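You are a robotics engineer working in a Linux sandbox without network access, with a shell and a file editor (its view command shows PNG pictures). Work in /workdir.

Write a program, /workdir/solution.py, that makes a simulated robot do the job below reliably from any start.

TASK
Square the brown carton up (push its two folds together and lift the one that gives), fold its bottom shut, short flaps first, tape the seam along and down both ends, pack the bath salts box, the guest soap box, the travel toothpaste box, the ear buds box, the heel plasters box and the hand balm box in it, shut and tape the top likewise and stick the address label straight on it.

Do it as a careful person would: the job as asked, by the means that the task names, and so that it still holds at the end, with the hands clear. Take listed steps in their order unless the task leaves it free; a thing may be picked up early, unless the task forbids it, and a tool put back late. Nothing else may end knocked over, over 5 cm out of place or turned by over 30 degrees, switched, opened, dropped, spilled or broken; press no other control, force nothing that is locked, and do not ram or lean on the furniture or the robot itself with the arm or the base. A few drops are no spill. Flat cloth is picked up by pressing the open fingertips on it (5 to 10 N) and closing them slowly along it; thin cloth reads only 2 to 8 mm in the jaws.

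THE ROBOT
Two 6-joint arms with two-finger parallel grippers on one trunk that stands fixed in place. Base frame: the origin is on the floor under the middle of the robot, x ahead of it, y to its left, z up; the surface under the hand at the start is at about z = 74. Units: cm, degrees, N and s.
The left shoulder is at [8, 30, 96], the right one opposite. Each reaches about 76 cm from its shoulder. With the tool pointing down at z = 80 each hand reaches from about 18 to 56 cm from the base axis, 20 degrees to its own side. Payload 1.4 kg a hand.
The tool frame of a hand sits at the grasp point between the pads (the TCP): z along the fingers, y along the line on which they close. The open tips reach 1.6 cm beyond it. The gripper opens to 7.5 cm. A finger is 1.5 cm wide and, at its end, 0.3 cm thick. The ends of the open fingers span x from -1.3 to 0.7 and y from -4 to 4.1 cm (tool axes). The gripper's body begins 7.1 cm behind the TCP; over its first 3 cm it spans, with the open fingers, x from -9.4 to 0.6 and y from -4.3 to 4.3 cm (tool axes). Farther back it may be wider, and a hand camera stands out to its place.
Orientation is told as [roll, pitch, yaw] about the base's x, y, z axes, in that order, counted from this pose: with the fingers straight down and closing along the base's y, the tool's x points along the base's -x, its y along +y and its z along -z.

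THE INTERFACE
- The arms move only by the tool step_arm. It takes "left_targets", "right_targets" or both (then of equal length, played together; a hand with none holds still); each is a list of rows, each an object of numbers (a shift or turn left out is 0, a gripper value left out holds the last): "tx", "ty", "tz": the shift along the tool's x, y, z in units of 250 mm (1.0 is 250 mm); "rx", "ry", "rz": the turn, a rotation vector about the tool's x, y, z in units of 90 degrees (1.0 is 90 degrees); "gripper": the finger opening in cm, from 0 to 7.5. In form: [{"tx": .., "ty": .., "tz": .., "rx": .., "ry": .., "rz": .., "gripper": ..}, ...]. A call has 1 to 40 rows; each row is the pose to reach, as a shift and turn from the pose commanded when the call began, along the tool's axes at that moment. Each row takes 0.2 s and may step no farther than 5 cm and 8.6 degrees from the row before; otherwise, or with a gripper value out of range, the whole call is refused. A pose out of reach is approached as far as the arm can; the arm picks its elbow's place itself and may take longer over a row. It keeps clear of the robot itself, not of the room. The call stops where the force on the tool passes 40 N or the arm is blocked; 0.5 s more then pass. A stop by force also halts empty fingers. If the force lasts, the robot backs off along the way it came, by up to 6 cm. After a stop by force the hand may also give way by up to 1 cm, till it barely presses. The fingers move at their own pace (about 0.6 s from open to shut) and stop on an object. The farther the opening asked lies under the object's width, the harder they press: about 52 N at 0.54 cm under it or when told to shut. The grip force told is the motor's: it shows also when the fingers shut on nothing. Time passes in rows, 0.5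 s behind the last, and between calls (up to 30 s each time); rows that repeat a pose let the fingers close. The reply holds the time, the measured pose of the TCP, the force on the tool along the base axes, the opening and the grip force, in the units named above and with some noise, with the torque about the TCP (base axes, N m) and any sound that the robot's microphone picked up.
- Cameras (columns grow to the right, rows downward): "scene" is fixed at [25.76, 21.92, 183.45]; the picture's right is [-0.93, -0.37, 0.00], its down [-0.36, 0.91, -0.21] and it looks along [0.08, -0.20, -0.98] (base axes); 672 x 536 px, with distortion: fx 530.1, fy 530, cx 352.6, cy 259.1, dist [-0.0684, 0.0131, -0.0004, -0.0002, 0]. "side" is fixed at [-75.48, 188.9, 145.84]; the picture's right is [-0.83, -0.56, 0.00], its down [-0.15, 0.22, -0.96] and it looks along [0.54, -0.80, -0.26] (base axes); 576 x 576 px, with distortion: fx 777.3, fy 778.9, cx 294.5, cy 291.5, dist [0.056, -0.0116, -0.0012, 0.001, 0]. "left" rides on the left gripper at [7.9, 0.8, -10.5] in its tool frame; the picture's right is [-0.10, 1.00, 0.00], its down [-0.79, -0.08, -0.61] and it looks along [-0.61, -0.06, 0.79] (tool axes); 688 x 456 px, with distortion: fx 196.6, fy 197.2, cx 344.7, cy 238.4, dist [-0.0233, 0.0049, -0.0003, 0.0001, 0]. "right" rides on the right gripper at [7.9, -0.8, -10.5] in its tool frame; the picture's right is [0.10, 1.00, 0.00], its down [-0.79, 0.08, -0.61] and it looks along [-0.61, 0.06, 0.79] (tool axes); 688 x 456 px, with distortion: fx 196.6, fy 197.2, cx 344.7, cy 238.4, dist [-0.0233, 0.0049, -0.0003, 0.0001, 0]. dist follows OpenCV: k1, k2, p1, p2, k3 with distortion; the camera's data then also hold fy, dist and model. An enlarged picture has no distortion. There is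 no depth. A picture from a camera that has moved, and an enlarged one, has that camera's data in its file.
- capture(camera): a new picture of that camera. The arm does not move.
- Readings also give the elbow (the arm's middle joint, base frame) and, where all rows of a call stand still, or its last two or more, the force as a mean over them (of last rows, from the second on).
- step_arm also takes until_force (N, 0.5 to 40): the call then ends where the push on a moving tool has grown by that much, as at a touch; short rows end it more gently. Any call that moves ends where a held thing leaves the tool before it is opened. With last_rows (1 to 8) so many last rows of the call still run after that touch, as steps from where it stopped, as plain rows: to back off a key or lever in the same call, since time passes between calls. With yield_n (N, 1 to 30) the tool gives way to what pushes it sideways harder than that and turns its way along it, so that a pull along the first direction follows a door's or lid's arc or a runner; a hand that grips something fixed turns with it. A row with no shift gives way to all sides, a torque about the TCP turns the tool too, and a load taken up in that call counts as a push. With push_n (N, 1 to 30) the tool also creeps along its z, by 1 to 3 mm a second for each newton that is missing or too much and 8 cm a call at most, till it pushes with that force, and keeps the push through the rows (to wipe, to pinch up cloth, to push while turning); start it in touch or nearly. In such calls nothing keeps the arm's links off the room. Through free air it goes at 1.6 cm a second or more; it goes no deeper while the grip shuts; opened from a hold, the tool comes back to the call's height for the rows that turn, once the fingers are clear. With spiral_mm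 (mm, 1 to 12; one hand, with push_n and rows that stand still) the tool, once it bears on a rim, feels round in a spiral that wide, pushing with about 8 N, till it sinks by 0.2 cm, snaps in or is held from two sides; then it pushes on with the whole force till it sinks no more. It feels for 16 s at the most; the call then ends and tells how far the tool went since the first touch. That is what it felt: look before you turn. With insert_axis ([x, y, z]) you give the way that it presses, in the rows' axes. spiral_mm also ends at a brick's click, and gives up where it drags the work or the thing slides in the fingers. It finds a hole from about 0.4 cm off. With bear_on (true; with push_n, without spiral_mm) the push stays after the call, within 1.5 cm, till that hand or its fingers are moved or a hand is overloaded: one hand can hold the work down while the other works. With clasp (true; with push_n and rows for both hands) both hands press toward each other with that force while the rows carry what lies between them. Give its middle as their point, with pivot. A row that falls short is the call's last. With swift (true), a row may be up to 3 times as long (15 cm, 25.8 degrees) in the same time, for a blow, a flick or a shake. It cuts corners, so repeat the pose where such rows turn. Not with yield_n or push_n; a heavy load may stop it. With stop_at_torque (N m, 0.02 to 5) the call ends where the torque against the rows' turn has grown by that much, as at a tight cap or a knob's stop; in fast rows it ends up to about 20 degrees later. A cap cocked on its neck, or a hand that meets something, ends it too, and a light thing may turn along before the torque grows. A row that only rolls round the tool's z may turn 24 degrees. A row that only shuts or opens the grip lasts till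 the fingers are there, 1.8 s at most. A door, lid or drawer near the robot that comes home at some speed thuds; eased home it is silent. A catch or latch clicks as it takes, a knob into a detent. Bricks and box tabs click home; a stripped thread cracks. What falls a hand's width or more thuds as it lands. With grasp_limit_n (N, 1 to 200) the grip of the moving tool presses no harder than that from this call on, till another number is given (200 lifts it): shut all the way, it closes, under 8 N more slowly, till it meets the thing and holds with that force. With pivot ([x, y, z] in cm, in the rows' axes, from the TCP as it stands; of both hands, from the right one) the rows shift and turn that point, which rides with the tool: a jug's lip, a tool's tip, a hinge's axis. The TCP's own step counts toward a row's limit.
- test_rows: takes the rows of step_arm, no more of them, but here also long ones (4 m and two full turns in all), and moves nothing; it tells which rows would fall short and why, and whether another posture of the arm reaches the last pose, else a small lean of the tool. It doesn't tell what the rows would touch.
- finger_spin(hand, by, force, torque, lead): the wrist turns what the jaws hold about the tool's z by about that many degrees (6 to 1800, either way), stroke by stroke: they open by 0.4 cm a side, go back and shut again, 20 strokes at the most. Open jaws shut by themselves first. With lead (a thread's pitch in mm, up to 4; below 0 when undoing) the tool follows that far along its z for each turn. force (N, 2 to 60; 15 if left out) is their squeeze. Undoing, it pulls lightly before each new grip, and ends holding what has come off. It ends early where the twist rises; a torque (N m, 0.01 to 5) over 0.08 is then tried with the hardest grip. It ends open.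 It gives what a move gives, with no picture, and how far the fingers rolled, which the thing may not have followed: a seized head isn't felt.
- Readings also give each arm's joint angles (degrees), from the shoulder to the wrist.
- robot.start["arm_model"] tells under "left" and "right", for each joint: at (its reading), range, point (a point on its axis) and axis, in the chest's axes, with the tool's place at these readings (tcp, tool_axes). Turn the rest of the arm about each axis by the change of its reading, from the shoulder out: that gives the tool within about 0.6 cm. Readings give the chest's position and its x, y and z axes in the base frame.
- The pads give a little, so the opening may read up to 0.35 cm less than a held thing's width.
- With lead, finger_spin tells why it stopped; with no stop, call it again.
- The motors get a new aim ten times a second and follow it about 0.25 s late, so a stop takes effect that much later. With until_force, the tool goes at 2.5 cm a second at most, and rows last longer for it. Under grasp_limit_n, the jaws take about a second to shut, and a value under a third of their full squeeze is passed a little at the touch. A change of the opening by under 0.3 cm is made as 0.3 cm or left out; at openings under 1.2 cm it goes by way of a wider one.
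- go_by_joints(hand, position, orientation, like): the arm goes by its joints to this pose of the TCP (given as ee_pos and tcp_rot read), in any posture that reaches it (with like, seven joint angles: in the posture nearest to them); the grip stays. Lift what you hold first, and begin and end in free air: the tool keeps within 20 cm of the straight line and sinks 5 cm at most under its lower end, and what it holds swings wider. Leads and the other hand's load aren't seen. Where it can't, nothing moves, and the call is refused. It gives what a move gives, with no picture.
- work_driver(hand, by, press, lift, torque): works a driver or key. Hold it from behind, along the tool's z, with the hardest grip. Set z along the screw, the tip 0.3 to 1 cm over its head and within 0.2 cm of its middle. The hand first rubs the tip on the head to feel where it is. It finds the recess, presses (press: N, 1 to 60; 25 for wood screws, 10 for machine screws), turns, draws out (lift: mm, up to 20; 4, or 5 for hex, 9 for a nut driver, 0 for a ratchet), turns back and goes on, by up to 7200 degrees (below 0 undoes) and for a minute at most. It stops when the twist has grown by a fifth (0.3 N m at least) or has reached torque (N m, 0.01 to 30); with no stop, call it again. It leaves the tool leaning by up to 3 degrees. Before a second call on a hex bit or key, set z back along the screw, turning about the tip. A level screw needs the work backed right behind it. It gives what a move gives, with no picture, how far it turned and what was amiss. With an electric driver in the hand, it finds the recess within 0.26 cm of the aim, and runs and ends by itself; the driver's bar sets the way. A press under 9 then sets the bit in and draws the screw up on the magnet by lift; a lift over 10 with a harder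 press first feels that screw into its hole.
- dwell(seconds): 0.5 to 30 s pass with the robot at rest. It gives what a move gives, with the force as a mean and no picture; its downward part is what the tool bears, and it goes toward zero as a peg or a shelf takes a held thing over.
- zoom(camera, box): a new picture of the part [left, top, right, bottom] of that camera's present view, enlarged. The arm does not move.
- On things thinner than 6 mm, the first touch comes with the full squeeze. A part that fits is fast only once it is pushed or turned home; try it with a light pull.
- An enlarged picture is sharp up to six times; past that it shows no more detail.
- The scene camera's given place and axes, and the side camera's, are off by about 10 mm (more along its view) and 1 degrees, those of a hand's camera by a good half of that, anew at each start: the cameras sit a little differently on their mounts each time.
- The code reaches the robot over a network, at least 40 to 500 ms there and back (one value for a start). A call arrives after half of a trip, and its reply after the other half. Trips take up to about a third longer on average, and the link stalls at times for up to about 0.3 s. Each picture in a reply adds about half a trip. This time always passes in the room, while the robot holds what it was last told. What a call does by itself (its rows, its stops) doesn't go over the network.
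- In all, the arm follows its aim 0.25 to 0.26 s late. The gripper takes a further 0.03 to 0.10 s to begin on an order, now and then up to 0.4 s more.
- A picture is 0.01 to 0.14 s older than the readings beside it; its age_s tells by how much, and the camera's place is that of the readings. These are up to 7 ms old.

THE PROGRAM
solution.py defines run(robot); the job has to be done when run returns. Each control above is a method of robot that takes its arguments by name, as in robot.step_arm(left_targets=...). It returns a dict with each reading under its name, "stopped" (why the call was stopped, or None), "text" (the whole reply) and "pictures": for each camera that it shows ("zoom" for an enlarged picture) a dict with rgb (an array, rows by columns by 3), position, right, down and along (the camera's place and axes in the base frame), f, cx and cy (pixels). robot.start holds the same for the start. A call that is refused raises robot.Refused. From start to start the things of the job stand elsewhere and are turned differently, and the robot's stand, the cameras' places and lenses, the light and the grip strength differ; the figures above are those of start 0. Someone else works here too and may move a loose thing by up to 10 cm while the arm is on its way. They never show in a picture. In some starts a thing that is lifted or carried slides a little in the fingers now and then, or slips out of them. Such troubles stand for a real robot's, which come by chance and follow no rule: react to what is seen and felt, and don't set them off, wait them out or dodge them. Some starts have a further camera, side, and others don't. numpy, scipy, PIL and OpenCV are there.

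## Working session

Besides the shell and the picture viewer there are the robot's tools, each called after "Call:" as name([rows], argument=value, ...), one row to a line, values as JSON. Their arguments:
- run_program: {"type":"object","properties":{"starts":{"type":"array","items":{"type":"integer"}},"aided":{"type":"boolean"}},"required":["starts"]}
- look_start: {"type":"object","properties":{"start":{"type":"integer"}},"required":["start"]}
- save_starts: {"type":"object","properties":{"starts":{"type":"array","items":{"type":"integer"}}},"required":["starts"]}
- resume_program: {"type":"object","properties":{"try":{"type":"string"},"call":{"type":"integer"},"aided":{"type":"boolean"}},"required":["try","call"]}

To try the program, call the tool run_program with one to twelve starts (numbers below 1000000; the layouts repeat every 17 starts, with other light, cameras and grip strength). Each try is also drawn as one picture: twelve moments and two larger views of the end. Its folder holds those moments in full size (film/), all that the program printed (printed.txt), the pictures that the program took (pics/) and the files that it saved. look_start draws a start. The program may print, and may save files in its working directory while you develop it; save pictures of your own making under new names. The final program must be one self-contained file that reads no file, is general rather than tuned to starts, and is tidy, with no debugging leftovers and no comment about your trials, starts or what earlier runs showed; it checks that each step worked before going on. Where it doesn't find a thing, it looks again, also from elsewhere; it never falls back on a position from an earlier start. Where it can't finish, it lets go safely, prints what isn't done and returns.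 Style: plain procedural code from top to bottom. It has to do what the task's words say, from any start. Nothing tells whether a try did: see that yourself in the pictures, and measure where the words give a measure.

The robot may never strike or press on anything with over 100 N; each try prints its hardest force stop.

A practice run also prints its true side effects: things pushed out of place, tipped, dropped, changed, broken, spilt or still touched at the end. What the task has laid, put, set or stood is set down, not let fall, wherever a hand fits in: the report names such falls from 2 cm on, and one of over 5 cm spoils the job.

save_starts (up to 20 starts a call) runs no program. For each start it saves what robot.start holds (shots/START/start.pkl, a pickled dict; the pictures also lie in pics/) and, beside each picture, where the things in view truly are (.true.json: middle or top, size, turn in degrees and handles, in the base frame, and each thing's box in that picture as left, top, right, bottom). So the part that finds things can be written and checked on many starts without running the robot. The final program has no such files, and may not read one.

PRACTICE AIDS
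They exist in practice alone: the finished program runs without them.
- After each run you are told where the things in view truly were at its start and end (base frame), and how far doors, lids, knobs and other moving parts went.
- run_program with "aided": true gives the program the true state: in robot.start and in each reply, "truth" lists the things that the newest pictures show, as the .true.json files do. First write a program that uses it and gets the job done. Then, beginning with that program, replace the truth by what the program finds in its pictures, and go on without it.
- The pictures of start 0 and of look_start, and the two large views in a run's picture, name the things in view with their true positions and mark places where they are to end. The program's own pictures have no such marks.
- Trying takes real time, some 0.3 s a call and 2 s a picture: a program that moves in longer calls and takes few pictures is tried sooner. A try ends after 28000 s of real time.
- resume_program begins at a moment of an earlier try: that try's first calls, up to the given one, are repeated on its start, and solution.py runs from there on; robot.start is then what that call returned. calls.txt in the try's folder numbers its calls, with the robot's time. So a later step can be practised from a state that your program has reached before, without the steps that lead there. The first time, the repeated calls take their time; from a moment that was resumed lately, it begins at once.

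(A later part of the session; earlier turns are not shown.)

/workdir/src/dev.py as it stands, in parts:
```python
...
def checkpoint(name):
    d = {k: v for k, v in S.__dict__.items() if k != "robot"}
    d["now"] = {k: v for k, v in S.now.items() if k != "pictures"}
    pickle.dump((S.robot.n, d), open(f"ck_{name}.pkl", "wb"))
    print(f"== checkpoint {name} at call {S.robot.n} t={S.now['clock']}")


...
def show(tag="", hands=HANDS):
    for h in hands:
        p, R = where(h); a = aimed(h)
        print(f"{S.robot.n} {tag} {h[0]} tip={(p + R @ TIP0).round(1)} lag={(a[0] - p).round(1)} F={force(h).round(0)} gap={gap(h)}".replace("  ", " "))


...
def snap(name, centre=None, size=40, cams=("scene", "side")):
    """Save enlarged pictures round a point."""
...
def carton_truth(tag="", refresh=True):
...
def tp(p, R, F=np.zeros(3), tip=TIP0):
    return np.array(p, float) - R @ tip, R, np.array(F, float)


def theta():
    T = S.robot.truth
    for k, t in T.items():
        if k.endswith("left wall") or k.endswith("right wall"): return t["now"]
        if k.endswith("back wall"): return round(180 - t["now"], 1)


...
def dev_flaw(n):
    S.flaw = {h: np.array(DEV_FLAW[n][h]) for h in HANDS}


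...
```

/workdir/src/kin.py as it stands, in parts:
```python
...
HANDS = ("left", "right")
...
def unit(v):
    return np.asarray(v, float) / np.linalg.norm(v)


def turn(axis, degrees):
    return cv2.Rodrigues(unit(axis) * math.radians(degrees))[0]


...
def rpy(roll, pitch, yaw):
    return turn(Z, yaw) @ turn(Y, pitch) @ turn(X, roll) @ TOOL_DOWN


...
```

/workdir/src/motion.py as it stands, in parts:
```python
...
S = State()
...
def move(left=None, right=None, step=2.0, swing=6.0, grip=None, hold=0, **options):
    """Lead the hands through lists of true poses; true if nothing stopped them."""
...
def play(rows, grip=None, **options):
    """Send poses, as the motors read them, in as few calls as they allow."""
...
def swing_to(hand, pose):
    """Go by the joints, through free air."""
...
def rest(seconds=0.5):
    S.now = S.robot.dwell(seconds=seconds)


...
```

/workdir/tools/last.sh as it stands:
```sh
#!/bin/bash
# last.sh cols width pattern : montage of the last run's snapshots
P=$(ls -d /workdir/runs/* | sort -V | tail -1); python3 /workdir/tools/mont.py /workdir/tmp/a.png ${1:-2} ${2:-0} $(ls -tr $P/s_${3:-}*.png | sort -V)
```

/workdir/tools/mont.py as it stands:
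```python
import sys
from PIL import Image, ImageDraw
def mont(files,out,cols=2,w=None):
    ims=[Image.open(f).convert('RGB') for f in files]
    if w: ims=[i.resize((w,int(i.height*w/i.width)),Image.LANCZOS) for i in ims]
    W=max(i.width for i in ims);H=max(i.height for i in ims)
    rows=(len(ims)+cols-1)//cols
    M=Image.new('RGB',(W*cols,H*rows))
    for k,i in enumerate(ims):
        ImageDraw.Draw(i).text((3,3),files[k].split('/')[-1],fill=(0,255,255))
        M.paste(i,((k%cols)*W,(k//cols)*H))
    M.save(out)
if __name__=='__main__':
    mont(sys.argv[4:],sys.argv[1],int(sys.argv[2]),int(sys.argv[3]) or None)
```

```bash
cd /workdir && ls && ls src exp runs && cat src/kin.py src/motion.py
```

```text
build.py
exp
pics
runs
shots
solution.py
src
start0
tmp
tools
exp:
e1.py
e2.py
e3.py
e4.py
e5.py

runs:
002_start5
003_start5
004_start5
005_start12
006_start3
006_start5
006_start9
007_start3
008_start5
009_start5
010_start5

src:
ORDER
dev.py
kin.py
motion.py
import math
import time

import cv2
import numpy as np
from scipy import ndimage
from scipy.optimize import least_squares
from scipy.spatial.transform import Rotation

HANDS = ("left", "right")
SIDE = {"left": 1.0, "right": -1.0}
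TABLE = 74.0
X, Y, Z = np.eye(3)
TOOL_DOWN = np.diag([-1.0, 1.0, -1.0])
JOINT_LOW = np.array([-140.0, -88.0, 2.0, -88.0, -88.0, -118.0])
JOINT_HIGH = np.array([140.0, 118.0, 175.0, 88.0, 88.0, 118.0])
JOINT_STIFFNESS = np.array([80.0, 80.0, 80.0, 11.0, 11.0, 11.0])


def vec(*a):
    return np.array(a, float)


def unit(v):
    return np.asarray(v, float) / np.linalg.norm(v)


def turn(axis, degrees):
    return cv2.Rodrigues(unit(axis) * math.radians(degrees))[0]


def rotvec(R):
    return Rotation.from_matrix(R).as_rotvec()


def from_rotvec(v):
    return cv2.Rodrigues(np.asarray(v, float))[0]


def angle_between(A, B):
    return math.degrees(np.linalg.norm(rotvec(A.T @ B)))


def wrap(degrees, period=360.0):
    return (degrees + period / 2) % period - period / 2


def rpy(roll, pitch, yaw):
    return turn(Z, yaw) @ turn(Y, pitch) @ turn(X, roll) @ TOOL_DOWN


def to_rpy(R):
    return Rotation.from_matrix(R @ TOOL_DOWN).as_euler("xyz", degrees=True)


def tool(along, closing):
    """Tool axes with the fingers along one direction and closing along the other."""
    z = unit(along)
    y = unit(np.asarray(closing, float) - z * np.dot(z, closing))
    return np.column_stack([np.cross(y, z), y, z])


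def aim(heading, lean, roll=0.0):
    """Tool axes leaning from straight down toward a heading, rolled about the fingers."""
    return turn(Z, heading) @ turn(Y, -lean) @ TOOL_DOWN @ turn(Z, roll)


def arm_base(hand):
    return vec(6.0, 30.0 * SIDE[hand], 96.0)


def joints_of(reply, hand):
    q = reply[hand + "_joint angles"]
    s = -SIDE[hand]
    return vec(s * q[0], q[1], q[3], q[4], s * (q[5] - 90.0), s * q[6])


def joint_readings(q, hand):
    s = -SIDE[hand]
    return [float(a) for a in (s * q[0], q[1], 0.0, q[2], q[3], 90.0 + s * q[4], s * q[5])]


def arm_chain(hand, q):
    """Places of shoulder, elbow, wrist, wrist centre and TCP, and the tool's axes."""
    A = turn(Z, q[0])
    shoulder = arm_base(hand) + A @ vec(2.0, 0, 0)
    elbow = shoulder + A @ turn(Y, q[1]) @ vec(0, 0, 26.4)
    wrist = elbow + A @ turn(Y, q[1] + q[2] - 90) @ vec(24.5, 0, 6.0)
    B = A @ turn(Y, q[1] + q[2] + q[3] - 180)
    centre = wrist + B @ vec(0, 0, -7.4)
    R = B @ turn(X, -q[4]) @ turn(Z, -q[5]) @ TOOL_DOWN
    return [shoulder, elbow, wrist, centre, centre + R @ vec(4.4, 0, 16.635)], R


def forward(hand, q):
    points, R = arm_chain(hand, q)
    return points[-1], R


def inverse(hand, p, R, stretch=False):
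    """Joint angles for a pose of the TCP; where it is too far, None or the stretched arm's."""
    c = p - R @ vec(4.4, 0, 16.635) - arm_base(hand)
    a = math.atan2(c[1], c[0])
    M = turn(Z, -math.degrees(a)) @ R @ TOOL_DOWN
    pitch = math.atan2(M[0, 2], M[2, 2])
    swing = math.asin(max(-1.0, min(1.0, M[1, 2])))
    roll = math.atan2(-M[1, 0], M[1, 1])
    r = math.hypot(c[0], c[1]) - 2.0 + 7.4 * math.sin(pitch)
    h = c[2] + 7.4 * math.cos(pitch)
    upper, fore = 26.4, math.hypot(24.5, 6.0)
    cos_bend = (r * r + h * h - upper ** 2 - fore ** 2) / (2 * upper * fore)
    if abs(cos_bend) > 1:
        if not stretch:
            return None
        cos_bend = math.copysign(1.0, cos_bend)
    bend = math.acos(cos_bend)
    b = math.atan2(r, h) - math.atan2(fore * math.sin(bend), upper + fore * cos_bend)
    e = bend + math.atan2(6.0, 24.5)
    return np.degrees([a, b, e, pitch + math.pi - b - e, swing, roll])


def jacobian(hand, q):
    """Rows for the six joints: the TCP's way (m) and turn for a radian of each."""
    (shoulder, elbow, wrist, centre, p), R = arm_chain(hand, q)
    A = turn(Z, q[0])
    joints = [(arm_base(hand), Z), (shoulder, A @ Y), (elbow, A @ Y), (wrist, A @ Y),
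              (centre, -A @ turn(Y, q[1] + q[2] + q[3] - 180) @ X), (centre, R @ Z)]
    return np.array([np.r_[np.cross(axis, p - point) / 100, axis] for point, axis in joints])


# ---------------------------------------------------------------- moving the arms

class State:
    """What the program knows: the robot, its last readings and what has been measured."""


S = State()


class Trouble(Exception):
    """A step did not work and cannot be made good."""


def begin(robot):
    S.robot = robot
    S.now = robot.start
    S.flaw = {hand: np.zeros(18) for hand in HANDS}
    S.sent = {hand: read_pose(hand) for hand in HANDS}
    S.goal = {}


def read_pose(hand):
    return np.array(S.now[hand + "_ee_pos"], float), rpy(*S.now[hand + "_tcp_rot"])


def to_true(hand, pose, flaw=None):
    """Where the tool truly is when the motors read this pose.

    A flaw holds six joint offsets, the camera mount's shift and turn, and the arm base's."""
    flaw = S.flaw[hand] if flaw is None else flaw
    p, R = forward(hand, inverse(hand, *pose, stretch=True) + flaw[:6])
    tilt = from_rotvec(np.radians(flaw[15:18]))
    return arm_base(hand) + flaw[12:15] + tilt @ (p - arm_base(hand)), tilt @ R


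def true_joints(hand, pose, stretch=False):
    """The joint readings that put the tool truly at this pose."""
    flaw = S.flaw[hand]
    tilt = from_rotvec(np.radians(flaw[15:18])).T
    p = arm_base(hand) + tilt @ (pose[0] - arm_base(hand) - flaw[12:15])
    q = inverse(hand, p, tilt @ pose[1], stretch)
    return None if q is None else q - flaw[:6]


def to_read(hand, pose):
    """The pose to send for a true one; its third part, if any, is a force for the TCP to exert there."""
    q = true_joints(hand, pose, stretch=True)
    if len(pose) > 2:
        q = q + np.degrees(jacobian(hand, q)[:, :3] @ pose[2] / JOINT_STIFFNESS)
    return forward(hand, q)


def slack(hand, pose):
    """Degrees left before the nearest joint's end; below zero where the pose is out of reach."""
    q = true_joints(hand, pose)
    if q is None:
        return -90.0
    return float(min((q - JOINT_LOW).min(), (JOINT_HIGH - q).min(), q[2] - 22.0))


def where(hand):
    return to_true(hand, read_pose(hand))


def aimed(hand):
    return S.goal.get(hand) or to_true(hand, S.sent[hand])


def gap(hand):
    return S.now[hand + "_finger_gap"]


def force(hand):
    return np.array(S.now[hand + "_ft_force"], float)


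def between(a, b, t):
    """The pose a fraction t of the way from pose a to pose b."""
    push = sum(share * pose[2] for share, pose in ((1 - t, a), (t, b)) if len(pose) > 2)
    return a[0] + t * (b[0] - a[0]), a[1] @ from_rotvec(t * rotvec(a[1].T @ b[1])), push + np.zeros(3)


def as_row(origin, pose):
    shift = origin[1].T @ (pose[0] - origin[0]) / 25.0
    spin = rotvec(origin[1].T @ pose[1]) / (math.pi / 2)
    return dict(zip(("tx", "ty", "tz", "rx", "ry", "rz"), map(float, (*shift, *spin))))


def move(left=None, right=None, step=2.0, swing=6.0, grip=None, hold=0, **options):
    """Lead the hands through lists of true poses; true if nothing stopped them."""
    paths = {hand: path for hand, path in (("left", left), ("right", right)) if path}
    rows = {hand: [] for hand in paths}
    last = {hand: aimed(hand) for hand in paths}
    for k in range(max(len(path) for path in paths.values())):
        goal = {hand: path[min(k, len(path) - 1)] for hand, path in paths.items()}
        ends = [(to_read(h, last[h]), to_read(h, goal[h])) for h in paths]
        count = max(max(np.linalg.norm(b[0] - a[0]) / step, angle_between(a[1], b[1]) / swing) for a, b in ends)
        count = max(1, math.ceil(count - 1e-6))
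        for hand in paths:
            rows[hand] += [to_read(hand, between(last[hand], goal[hand], (i + 1) / count))
                           for i in range(count)]
        last = goal
    S.goal.update(last)
    return play({hand: poses + poses[-1:] * hold for hand, poses in rows.items()}, grip, **options)


def play(rows, grip=None, **options):
    """Send poses, as the motors read them, in as few calls as they allow."""
    total = len(next(iter(rows.values())))
    first = 0
    while first < total:
        end = min(total, first + 40)
        for hand in rows:
            for k in range(first + 1, end):
                if angle_between(S.sent[hand][1], rows[hand][k][1]) > 150:
                    end = k
                    break
        call = {}
        for hand in rows:
            call[hand + "_targets"] = [as_row(S.sent[hand], pose) for pose in rows[hand][first:end]]
            if grip and hand in grip:
                call[hand + "_targets"][0]["gripper"] = float(grip[hand])
        S.now = S.robot.step_arm(**call, **options)
        for hand in rows:
            if S.now["stopped"]:
                S.sent[hand] = nearest_on([S.sent[hand]] + rows[hand][first:end], read_pose(hand))
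                S.goal.pop(hand, None)
            else:
                S.sent[hand] = rows[hand][end - 1]
        if S.now["stopped"]:
            return False
        first = end
    return True


def nearest_on(path, pose):
    """The pose on a path that lies nearest to the given one."""
    options = [between(a, b, t) for a, b in zip(path, path[1:]) for t in np.linspace(0, 1, 11)]
    return min(options, key=lambda o: np.linalg.norm(o[0] - pose[0]) + 0.1 * angle_between(o[1], pose[1]))


def swing_to(hand, pose):
    """Go by the joints, through free air."""
    q = true_joints(hand, pose, stretch=True)
    p, R = forward(hand, q)
    S.now = S.robot.go_by_joints(hand=hand, position=[float(a) for a in p],
                                 orientation=[float(a) for a in to_rpy(R)], like=joint_readings(q, hand))
    S.sent[hand] = read_pose(hand) if S.now["stopped"] else (p, R)
    S.goal.pop(hand, None)
    return not S.now["stopped"]


def fingers(hand, opening, rows=4, **options):
    return play({hand: [S.sent[hand]] * rows}, {hand: opening}, **options)


def rest(seconds=0.5):
    S.now = S.robot.dwell(seconds=seconds)


def settle(tolerance=0.15, **goals):
    """Make up for what the soft joints fall short of these poses, in free air."""
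    for _ in range(4):
        paths = {}
        for hand, goal in goals.items():
            p, R = where(hand)
            if np.linalg.norm(goal[0] - p) > tolerance or angle_between(goal[1], R) > 6 * tolerance:
                sent = aimed(hand)
                paths[hand] = [(sent[0] + 0.9 * (goal[0] - p),
                                from_rotvec(0.9 * rotvec(goal[1] @ R.T)) @ sent[1])]
        if not paths:
            return
        move(**paths)
```

```bash
cd /workdir && cat src/dev.py build.py exp/e5.py last.sh mont.py common.py
```

```text
# ---------------------------------------------------------------- DEV harness
import pickle, os, traceback
from PIL import Image
np.set_printoptions(precision=2, suppress=True, linewidth=200)


class Counter:
    def __init__(self, robot, n=0):
        self._r = robot; self.n = n; self.start = robot.start; self.Refused = robot.Refused
        self.truth = {}
        self._t(robot.start)

    def _t(self, r):
        if r.get("truth"):
            self.truth = {k: t for k, t in self.truth.items() if "now" not in t}
        for t in r.get("truth") or []:
            self.truth[t["name"]] = t

    def __getattr__(self, name):
        f = getattr(self._r, name)
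        def call(**k):
            try:
                r = f(**k)
            finally:
                self.n += 1
            self._t(r)
            for key in r:
                if "sound" in key or "heard" in key: print(f"  [call {self.n} {key}: {r[key]}]")
            if r.get("stopped"):
                print(f"  [call {self.n} {name}: {r['stopped'][:110]}]")
            return r
        return call


def checkpoint(name):
    d = {k: v for k, v in S.__dict__.items() if k != "robot"}
    d["now"] = {k: v for k, v in S.now.items() if k != "pictures"}
    pickle.dump((S.robot.n, d), open(f"ck_{name}.pkl", "wb"))
    print(f"== checkpoint {name} at call {S.robot.n} t={S.now['clock']}")


def dev_begin(robot, resume=None):
    if resume:
        n, d = pickle.loads(resume)
        S.__dict__.update(d)
        S.robot = Counter(robot, n)
    else:
        begin(Counter(robot))


def show(tag="", hands=HANDS):
    for h in hands:
        p, R = where(h); a = aimed(h)
        print(f"{S.robot.n} {tag} {h[0]} tip={(p + R @ TIP0).round(1)} lag={(a[0] - p).round(1)} F={force(h).round(0)} gap={gap(h)}".replace("  ", " "))


def project_dev(pic, P):
    A = np.array([pic["right"], pic["down"], pic["along"]])
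    c = (np.atleast_2d(P) - pic["position"]) @ A.T
    x = c[:, :2] / c[:, 2:]
    if "dist" in pic:
        r2 = (x ** 2).sum(1, keepdims=True)
        x = x * (1 + pic["dist"][0] * r2 + pic["dist"][1] * r2 ** 2)
    return x * pic["f"] + [pic["cx"], pic["cy"]]


def snap(name, centre=None, size=40, cams=("scene", "side")):
    """Save enlarged pictures round a point."""
    ims = []
    for cam in cams:
        if cam in ("left", "right"):
            ims.append(S.robot.capture(camera=cam)["pictures"][cam]["rgb"]); continue
        if cam not in S.cams:
            continue
        c = S.cams[cam]
        u = project_dev(c, centre)[0]
        w = size / np.linalg.norm(np.array(centre) - c["position"]) * c["f"] / 2
        H, W = c["shape"]
        u = np.clip(u, [w, w * 0.8], [W - w, H - w * 0.8])
        box = [int(max(0, u[0] - w)), int(max(0, u[1] - w * 0.8)), int(min(W, u[0] + w)), int(min(H, u[1] + w * 0.8))]
        ims.append(S.robot.zoom(camera=cam, box=box)["pictures"]["zoom"]["rgb"])
    ims = [cv2.resize(i, (int(i.shape[1] * 480 / i.shape[0]), 480), interpolation=cv2.INTER_AREA) for i in ims]
    Image.fromarray(np.hstack(ims)).save(f"s_{name}.png")


def dev_cams(robot):
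    S.cams = {k: dict({a: b for a, b in p.items() if a != "rgb"}, shape=p["rgb"].shape[:2]) for k, p in robot.start["pictures"].items() if k in ("scene", "side")}


def carton_truth(tag="", refresh=True):
    T = S.robot.truth
    out = []
    c = T.get("brown carton")
    if c:
        out.append(f"C {c['centre']} yaw {c['yaw']} tilt {c['tilt']}")
    for k, t in sorted(T.items()):
        if "now" in t:
            out.append("".join(w[0] for w in k.split()[2:]) + f"={t['now']:.0f}")
    print("   T", tag, " ".join(out))


def close_up(name, hand, point, size):
    """Enlarged hand camera picture round a point."""
    c = S.robot.capture(camera=hand)["pictures"][hand]
    u = project_dev(c, point)[0]
    w = size / np.linalg.norm(np.array(point) - c["position"]) * c["f"] / 2
    H, W = c["rgb"].shape[:2]
    box = [int(max(0, u[0] - w)), int(max(0, u[1] - w * 0.75)), int(min(W, u[0] + w)), int(min(H, u[1] + w * 0.75))]
    try:
        z = S.robot.zoom(camera=hand, box=box)["pictures"]["zoom"]
    except Exception as e:
        print("zoom failed", box, e); z = c
    Image.fromarray(z["rgb"]).save(f"s_{name}.png")
    return z


TIP0 = vec(-0.3, 0, 1.6)


def tp(p, R, F=np.zeros(3), tip=TIP0):
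    return np.array(p, float) - R @ tip, R, np.array(F, float)


def theta():
    T = S.robot.truth
    for k, t in T.items():
        if k.endswith("left wall") or k.endswith("right wall"): return t["now"]
        if k.endswith("back wall"): return round(180 - t["now"], 1)


def look(tag=""):
    S.robot.truth = {}
    for c in S.cams:
        S.robot.capture(camera=c)
    carton_truth(tag)


DEV_FLAW = {5: {'left': [-0.37, 0.13, 0.82, -1.18, -1.64, -0.31, 1.19, -0.23, -1.32, -0.06, -0.0, 0.06, 0.01, -0.23, 0.19, 0.16, -0.29, -0.09], 'right': [-0.0, -0.76, 1.48, -2.72, 0.21, -0.03, -0.72, 0.24, -0.02, 0.11, -0.7, -0.03, -0.35, 0.16, 0.3, -0.46, -0.4, -0.0]}, 3: {'left': [-0.04, 1.27, -0.53, -0.17, -0.16, 4.14, -0.69, 0.56, 1.04, -0.71, -0.46, 0.21, -0.27, -0.14, 0.3, -0.04, -0.35, -0.01], 'right': [0.4, -0.1, 1.24, -0.88, 0.87, 7.08, -1.11, 0.29, 1.06, 0.18, -0.32, 0.37, 0.14, -0.72, 0.14, -0.07, -0.9, 0.1]}, 9: {'left': [-0.42, -0.06, 0.19, -1.52, -2.53, -2.87, -0.1, -0.01, -0.28, 0.16, 0.13, -0.23, -0.69, -0.29, -0.0, 0.26, -0.51, -0.1], 'right': [0.34, 0.07, 0.73, -1.53, 1.29, -1.33, 1.68, 0.33, -1.1, -0.52, 0.34, -0.24, -0.14, 0.26, 0.32, -0.21, -0.09, 0.08]}}


def dev_flaw(n):
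    S.flaw = {h: np.array(DEV_FLAW[n][h]) for h in HANDS}


def jlog(h):
    q = joints_of(S.now, h); qc = inverse(h, *S.sent[h], stretch=True)
    tau = jacobian(h, q) @ np.r_[force(h), S.now[h + "_ft_torque"]]
    S.__dict__.setdefault("jl", []).append((h, q, qc, tau))
#!/usr/bin/env python3
"""build.py exp.py [checkpoint.pkl] -> solution.py (dev build)"""
import sys, os, pickle, base64
parts = [p.strip() for p in open('src/ORDER').read().split()]
src = ''.join(open(f'src/{p}.py').read() for p in parts) + open('src/dev.py').read()
resume = 'None'
if len(sys.argv) > 2:
    raw = open(sys.argv[2], 'rb').read()
    n = pickle.loads(raw)[0]
    print('resume', os.path.dirname(sys.argv[2]), 'call', n)
    resume = f'__import__("base64").b64decode({base64.b64encode(raw)!r})'
src += '\n\n' + open(sys.argv[1]).read()
src += f'''

def run(robot):
    resume = {resume}
    dev_begin(robot, resume)
    if not resume:
        dev_cams(robot)
    try:
        main()
    except Exception:
        traceback.print_exc(file=__import__("sys").stdout)
    checkpoint("end")
'''
open('solution.py', 'w').write(src)
compile(src, 'solution.py', 'exec')
def main():
    dev_flaw(5)
    play({h:[S.sent[h]]*4 for h in HANDS},{'left':0,'right':0})
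    first=True
    for tl,tr,zl,zr in ((-42,0,0.2,0.7),(-42,-10,0.2,0.7),(-42,10,0.2,0.7),(-42,15,0.2,1.0),(-35,0,0.2,0.7),(-28,0,0.2,0.7),(-20,0,0.2,0.7),(-48,0,0.2,0.7),(-42,35,0.2,1.0),(-30,30,0.2,1.2),(-20,20,0.2,1.1)):
        c=S.robot.truth['brown carton']; C=np.array(c['centre']); C[2]=74
        u=turn(Z,c['yaw'])@X; A=C-11*u; B=C+11*u; G=turn(Z,c['yaw']+90)
        RL=G@rpy(tl,-8,0); RR=G@rpy(tr,-8,0)
        if first: swing_to('left',tp(A-1.5*u+8*Z,RL)); swing_to('right',tp(B+16.5*u+8*Z,RR)); first=False
        move([tp(A-1.5*u+3*Z,RL)],[tp(B+16.5*u+3*Z,RR)])
        move([tp(A-1*u+zl*Z,RL,-3*Z),tp(A+zl*Z,RL,6*u-2*Z)],[tp(B+16*u+0.5*Z,RR,-3*Z),tp(B+15*u+zr*Z,RR,-6*u)],step=0.7,hold=1)
        out=[(where('right')[0]+RR@TIP0)[2].round(2)]
        for F,h in ((10,0),(10,2.5),(16,2.5),(22,2.5)):
            d=unit(-37*u-h*Z)
            move([tp(A+zl*Z,RL,-F*d-2*Z)],[tp(B+15*u+(zr+h)*Z,RR,F*d)],step=0.7,hold=2)
            out.append((F,theta(),S.robot.truth['brown carton']['tilt']))
            if theta()>3.5 or abs(force('right')[1])<4: break
        print(tl,tr,zr,out)
        move([tp(A+zl*Z,RL,4*u),tp(A-1.5*u+0.3*Z,RL)],[tp(B+15*u+zr*Z,RR,-4*u),tp(B+16.5*u+1*Z,RR)],step=1); move([tp(A-1.5*u+3*Z,RL)],[tp(B+16.5*u+3*Z,RR)])cat: last.sh: No such file or directory
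cat: mont.py: No such file or directory
cat: common.py: No such file or directory
```

```bash
cd /workdir && ls tools && cat tools/last.sh tools/mont.py tools/common.py tools/fit0.py; cat shots/5/pics/*scene*.true.json 2>/dev/null | head -c 3000; ls shots/5 shots/5/pics
```

```text
common.py
fit0.py
kin_check.py
kin_check2.py
last.sh
mont.py
#!/bin/bash
# last.sh cols width pattern : montage of the last run's snapshots
P=$(ls -d /workdir/runs/* | sort -V | tail -1); python3 /workdir/tools/mont.py /workdir/tmp/a.png ${1:-2} ${2:-0} $(ls -tr $P/s_${3:-}*.png | sort -V)
import sys
from PIL import Image, ImageDraw
def mont(files,out,cols=2,w=None):
    ims=[Image.open(f).convert('RGB') for f in files]
    if w: ims=[i.resize((w,int(i.height*w/i.width)),Image.LANCZOS) for i in ims]
    W=max(i.width for i in ims);H=max(i.height for i in ims)
    rows=(len(ims)+cols-1)//cols
    M=Image.new('RGB',(W*cols,H*rows))
    for k,i in enumerate(ims):
        ImageDraw.Draw(i).text((3,3),files[k].split('/')[-1],fill=(0,255,255))
        M.paste(i,((k%cols)*W,(k//cols)*H))
    M.save(out)
if __name__=='__main__':
    mont(sys.argv[4:],sys.argv[1],int(sys.argv[2]),int(sys.argv[3]) or None)
import json, pickle, sys, glob, os
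for _p in open('/workdir/src/ORDER').read().split():
    exec(open(f'/workdir/src/{_p}.py').read())
from PIL import Image
np.set_printoptions(precision=2, suppress=True, linewidth=200)
def load_pic(path):
    d=json.load(open(path.replace('.png','.json')))
    d={k:(np.array(v,float) if isinstance(v,list) else v) for k,v in d.items()}
    d['rgb']=np.array(Image.open(path).convert('RGB'))
    return d
def proj0(pic,P):
    A=np.array([pic["right"],pic["down"],pic["along"]])
    c=(P-pic["position"])@A.T
    x=c[...,:2]/c[...,2:]
    if "dist" in pic:
        r2=(x**2).sum(-1,keepdims=True); x=x*(1+pic["dist"][0]*r2+pic["dist"][1]*r2**2)
    return x*pic["f"]+[pic["cx"],pic["cy"]]
def ortho0(pic,o,yaw,xr,yr,z,s=30,grid=True):
    xs=np.arange(xr[0],xr[1],1/s); ys=np.arange(yr[1],yr[0],-1/s)
    gx,gy=np.meshgrid(xs,ys)
    P=np.stack([gx,gy,gx*0],-1)@turn(Z,yaw).T+[o[0],o[1],z]
    u=proj0(pic,P).astype(np.float32)
    im=cv2.remap(pic['rgb'],u[...,0],u[...,1],cv2.INTER_LINEAR)
    if grid:
        for x in range(int(np.ceil(xr[0])),int(xr[1])+1):
            for y in range(int(np.ceil(yr[0])),int(yr[1])+1):
                cv2.circle(im,(int((x-xr[0])*s),int((yr[1]-y)*s)),2 if (x%5==0 and y%5==0) else 1,(0,255,255) if (x%5==0 or y%5==0) else (0,0,255),-1)
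        cv2.circle(im,(int((-xr[0])*s),int((yr[1])*s)),6,(0,255,0),1)
    return im
exec(open('/workdir/tools/common.py').read())
def box_edges(c,size,yaw,cam,top_only=False):
    R=turn(Z,yaw);h=np.array(size)/2;c=np.array(c,float)
    l=R.T@(cam-c); out=[]
    for a in range(3):
        b,d=(a+1)%3,(a+2)%3
        for sb in(-1,1):
            for sd in (-1,1):
                vb=sb*l[b]>h[b];vd=sd*l[d]>h[d]
                if vb==vd: continue   # silhouette only
                p=np.zeros(3);p[b]=sb*h[b];p[d]=sd*h[d];q=p.copy();p[a]=-h[a];q[a]=h[a]
                if p[2]<0 and q[2]<0: continue
                out.append((c+R@p,c+R@q))
    return out
def carton_edges(c,yaw):
    R=turn(Z,yaw);o=np.array([c[0],c[1],74.])
    E=[((4.3,12.62,1.25),(25.73,12.62,1.25)),((4.3,-12.62,1.25),(25.73,-12.62,1.25)),((25.73,-12.4,1.25),(25.73,-5.3,1.25)),((25.73,12.4,1.25),(25.73,5.3,1.25)),
       ((-10.68,-12.4,0.3),(-10.68,-5.3,0.3)),((-10.68,12.4,0.3),(-10.68,5.3,0.3))]
    return [(o+R@vec(*a),o+R@vec(*b)) for a,b in E]
def moved(pic,x):
    R=from_rotvec(np.radians(x[3:6]))
    d=dict(pic);d['position']=pic['position']+x[:3]
    for k in('right','down','along'): d[k]=R@pic[k]
    return d
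def sample(E,ds=0.5):
    P=[];T=[]
    for a,b in E:
        n=max(2,int(np.linalg.norm(b-a)/ds))
        for t in (np.arange(n)+0.5)/n*0.9+0.05: P.append(a+t*(b-a));T.append(unit(b-a))
    return np.array(P),np.array(T)
def lab(pic):
    if 'lab' not in pic:
        L=np.log(cv2.GaussianBlur(pic['rgb'].astype(np.float32),(0,0),0.6)+12)
        pic['lab']=np.dstack([L.mean(2)*0.5,(L[...,0]-L[...,1])*2,(L[...,1]-L[...,2])*1.5])
    return pic['lab']
def profile(pic,cam,P,T,r,st=0.5):
    u=proj0(cam,P);t=proj0(cam,P+0.05*T)-u;t/=np.linalg.norm(t,axis=1,keepdims=True)+1e-9;n=np.c_[-t[:,1],t[:,0]]
    s=np.arange(-r,r+1e-6,st)
    g=(u[:,None]+s[None,:,None]*n[:,None]).astype(np.float32)
    v=cv2.remap(lab(pic),g[...,0],g[...,1],cv2.INTER_LINEAR,borderMode=cv2.BORDER_REPLICATE)
    G=np.linalg.norm(ndimage.gaussian_filter1d(v,0.7/st,axis=1,order=1,mode='nearest'),axis=2)/st
    H,W=pic['rgb'].shape[:2]
    ok=(u[:,0]>2)&(u[:,0]<W-3)&(u[:,1]>2)&(u[:,1]<H-3)&((P-cam['position'])@cam['along']>3)
    if 'mask' in pic:
        ok&=~pic['mask'][np.clip(u[:,1],0,H-1).astype(int),np.clip(u[:,0],0,W-1).astype(int)]
    return u,n,s,G,ok
def refine(pic,P,T,x,radii=(8,5,3,2,2),prior=(3,3,3,8,8,8)):
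    for r in radii:
        u,n,s,G,ok=profile(pic,moved(pic,x),P,T,r)
        k=np.clip((G*(1-0.4*(s/r)**2)).argmax(1),1,len(s)-2);i=np.arange(len(P))
        a,b,c=G[i,k-1],G[i,k],G[i,k+1];d=s[k]+0.5*np.clip(0.5*(a-c)/np.minimum(a-2*b+c,-1e-9),-1,1)
        ok&=b>0.02
        tg=(u+d[:,None]*n)[ok];nn=n[ok];PP=P[ok]
        f=lambda x:np.r_[((proj0(moved(pic,x),PP)-tg)*nn).sum(1),x/np.array(prior)*0.3]
        res=least_squares(f,x,loss='cauchy',f_scale=max(0.3,r/6));x=res.x
    e=f(x)[:-6]
    return x,np.median(abs(e)),(abs(e)<0.7).sum()
def coarse(pic,P,T):
    L=cv2.GaussianBlur(lab(pic),(0,0),2.5)
    gx=cv2.Sobel(L,cv2.CV_32F,1,0)/8;gy=cv2.Sobel(L,cv2.CV_32F,0,1)/8
    u,n,s,G,ok=profile(pic,pic,P,T,1)
    P=P[ok];n=n[ok];H,W=gx.shape[:2];best=[]
    if 'mask' in pic: m=cv2.dilate(pic['mask'].astype(np.uint8),np.ones((7,7)))>0; gx[m]=0;gy[m]=0
    for a in np.arange(-7.5,7.6,1.5):
      for b in np.arange(-7.5,7.6,1.5):
        for c in np.arange(-7.5,7.6,1.5):
            x=vec(0,0,0,a,b,c);u=np.round(proj0(moved(pic,x),P)).astype(int)
            i=np.clip(u[:,1],0,H-1);j=np.clip(u[:,0],0,W-1)
            g=np.linalg.norm(gx[i,j]*n[:,:1]+gy[i,j]*n[:,1:],axis=1)
            best.append((np.minimum(g,0.04).sum(),a,b,c))
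    best.sort(reverse=True)
    return [vec(0,0,0,*b[1:]) for b in best[:4]]
def all_edges(truth,cam):
    E=carton_edges(truth['brown carton']['centre'],truth['brown carton']['yaw'])
    for k,t in truth.items():
        if k.endswith('box'): E+=box_edges(t['centre'],t['size'],t['yaw'],cam)
    t=truth['address label'];R=turn(Z,t['yaw']);c=np.array(t['centre'])
    q=[c+R@vec(a*3.8,b*5.7,0) for a,b in((1,1),(1,-1),(-1,-1),(-1,1))]
    return E+[(q[i],q[i-1]) for i in range(4)]
def draw(pic,cam,P,s=2):
    im=cv2.resize(pic['rgb'],None,fx=s,fy=s)
    for u in proj0(cam,P):
        if abs(u).max()<3000: cv2.circle(im,(int((u[0]+0.5)*s),int((u[1]+0.5)*s)),1,(0,255,0),-1)
    return im
{"time_s": 0.0, "things": [{"name": "brown carton", "centre": [50.3, 3.5, 74.2], "size": [22.0, 10.1, 0.4], "yaw": -90.0, "tilt": 0, "foot_top_z": [74.0, 74.3]}, {"name": "bath salts box", "centre": [52.3, 31.6, 76.0], "size": [8.8, 5.2, 4.0], "yaw": -140.0, "tilt": 0, "foot_top_z": [74.0, 78.0], "box": [165, 219, 211, 270]}, {"name": "brown carton inside", "top": [45.8, 3.5, 81.8], "size": [20.8, 13.8], "yaw": -90.0}, {"name": "guest soap box", "centre": [43.6, 20.6, 75.5], "size": [8.2, 5.2, 3.0], "yaw": 149.0, "tilt": 0, "foot_top_z": [74.0, 77.0], "box": [255, 282, 269, 291]}, {"name": "travel toothpaste box", "centre": [70.2, 3.2, 75.4], "size": [11.5, 3.4, 2.8], "yaw": -93.0, "tilt": 0, "foot_top_z": [74.0, 76.8], "box": [324, 158, 387, 187]}, {"name": "ear buds box", "centre": [60.4, -30.4, 75.9], "size": [7.8, 4.8, 3.8], "yaw": 28.0, "tilt": 0, "foot_top_z": [74.0, 77.8], "box": [510, 209, 557, 262]}, {"name": "heel plasters box", "centre": [54.5, 46.1, 75.2], "size": [7.5, 5.0, 2.4], "yaw": -149.0, "tilt": 0, "foot_top_z": [74.0, 76.4], "box": [98, 208, 140, 256]}, {"name": "hand balm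 box", "centre": [46.7, -31.2, 76.0], "size": [5.6, 4.8, 4.0], "yaw": -75.0, "tilt": 0, "foot_top_z": [74.0, 78.0], "box": [515, 290, 559, 325]}, {"name": "address label", "centre": [69.8, 25.5, 81.5], "size": [7.6, 11.4, 0.0], "yaw": -74.0, "tilt": 0, "foot_top_z": [81.4, 81.6], "box": [208, 120, 258, 183]}, {"name": "brown carton back bottom flap", "centre": [41.3, -11.5, 75.1], "handles": [[38.4, -15.0, 75.1]], "moves": "turns", "axis": [0.0, -1.0, 0.0], "pivot": [45.2, -11.5, 75.1], "now": 0.0, "shut_open": [90.0, 0.0], "box": [361, 303, 416, 351]}, {"name": "brown carton right bottom flap", "centre": [41.7, -15.0, 74.4], "handles": [[38.8, -12.6, 74.4]], "moves": "turns", "axis": [0.0, 1.0, -0.03], "pivot": [45.5, -15.0, 74.4], "now": -0.0, "shut_open": [90.0, 0.0]}, {"name": "brown carton back wall", "centre": [50.2, -11.5, 75.1], "moves": "turns", "axis": [-1.0, 0.0, 0.0], "pivot": [50.2, -22.5, 74.9], "now": 178.0, "shut_open": [90.0, 0.0], "box": [362, 249, 489, 306]}, {"name": "brown carton front bottom flap", "centre": [41.4, 3.5, 74.2], "handles": [[38.4, 7.1, 74.2]], "moves": "turns", "axis": [0.0, 1.0, 0.0], "pivot": [45.2, 3.5, 74.2], "now": 0.0, "shut_open": [90.0, 0.0], "box": [276, 304, 395, 349]}, {"name": "brown carton left bottom flap", "centre": [41.8, 7.0, 74.8], "handles": [[38.8, 4.6, 74.9]], "moves": "turns", "axis": [0.0, -1.0, 0.03], "pivot": [45.6, 7.0, 74.8], "now": 0.0, "shut_open": [90.0, 0.0], "box": [276, 294, 361, 343]}, {"name": "brown carton left wall", "centre": [50.3, 7.0, 74.8], "moves": "turns", "axis": [-1.0, 0.0, 0.0], "pivot": [50.2, -0.5, 74.9], "now": 2.0, "shut_open": [90.0, 0.0], "box": [280, 244, 367, 301]}, {"name": "brown carton back top flap", "centre": [59.1, -11.5, 75.1], "handles": [[62.1, -11.5, 75.1]], "moves": "turns",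 "axis": [0.0, 1.0, 0.0], "pivot": [55.3, -11.5, 75.1], "now": 0.0, "shut_open": [90shots/5:
pics
start.pkl

shots/5/pics:
000_left.json
000_left.png
000_left.true.json
000_right.json
000_right.png
000_right.true.json
000_scene.json
000_scene.png
000_scene.true.json
000_side.json
000_side.png
000_side.true.json
```

View /workdir/start0/pics/000_scene.png

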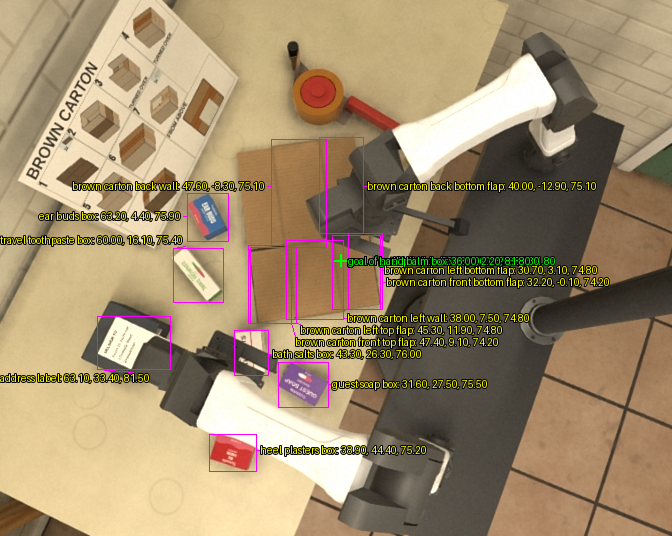

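```bash
cd /workdir && cat > exp/e6.py <<'EOF'
def main():
    dev_flaw(5)
    play({h:[S.sent[h]]*4 for h in HANDS},{'left':0,'right':0})
    c=S.robot.truth['brown carton']; C=np.array(c['centre']); C[2]=74
    u=turn(Z,c['yaw'])@X; A=C-11*u; B=C+11*u; G=turn(Z,c['yaw']+90)
    tl,tr,zl,zr=-40,-12,0.2,0.7
    RL=G@rpy(tl,-8,0); RR=G@rpy(tr,-8,0)
    swing_to('left',tp(A-1.5*u+8*Z,RL)); swing_to('right',tp(B+16.5*u+8*Z,RR))
    move([tp(A-1.5*u+3*Z,RL)],[tp(B+16.5*u+3*Z,RR)])
    move([tp(A-1*u+zl*Z,RL,-3*Z),tp(A+zl*Z,RL,6*u-2*Z)],[tp(B+16*u+0.5*Z,RR,-3*Z),tp(B+15*u+zr*Z,RR,-6*u)],step=0.7,hold=1)
    for F,h in ((10,0),(10,2.5),(14,2.5),(18,2.5),(22,2.5)):
        d=unit(-37*u-h*Z)
        move([tp(A+zl*Z,RL,-F*d-2*Z)],[tp(B+15*u+(zr+h)*Z,RR,F*d)],step=0.7,hold=2)
        print(F,theta(),S.robot.truth['brown carton']['tilt'])
        if theta()>3.5: break
    for th,F in ((15,14),(25,10),(35,8),(50,6),(65,6),(80,6),(90,6),(100,6),(110,6)):
        D=B+15*(math.cos(math.radians(th))*u+math.sin(math.radians(th))*Z)+0.5*Z
        d=unit(A-D)
        move([tp(A+zl*Z,RL,-F*d*[1,1,0]-3*Z)],[tp(D,RR,F*d)],step=1,hold=1)
        show(f'th{th}'); carton_truth()
        if th in (25,65,90,110): snap(f'a{th}',C+5*Z,60)
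    checkpoint('open')
    rest(2)
    for th in (100,90,80,70,60):
        D=B+15*(math.cos(math.radians(th))*u+math.sin(math.radians(th))*Z)+0.5*Z
        move([tp(A+zl*Z,RL)],[tp(D,RR)],step=1,hold=1); carton_truth(th)
    rest(3); carton_truth()
    snap('z',C+5*Z,60)
EOF
python3 build.py exp/e6.py
```

```text
(no output)
```

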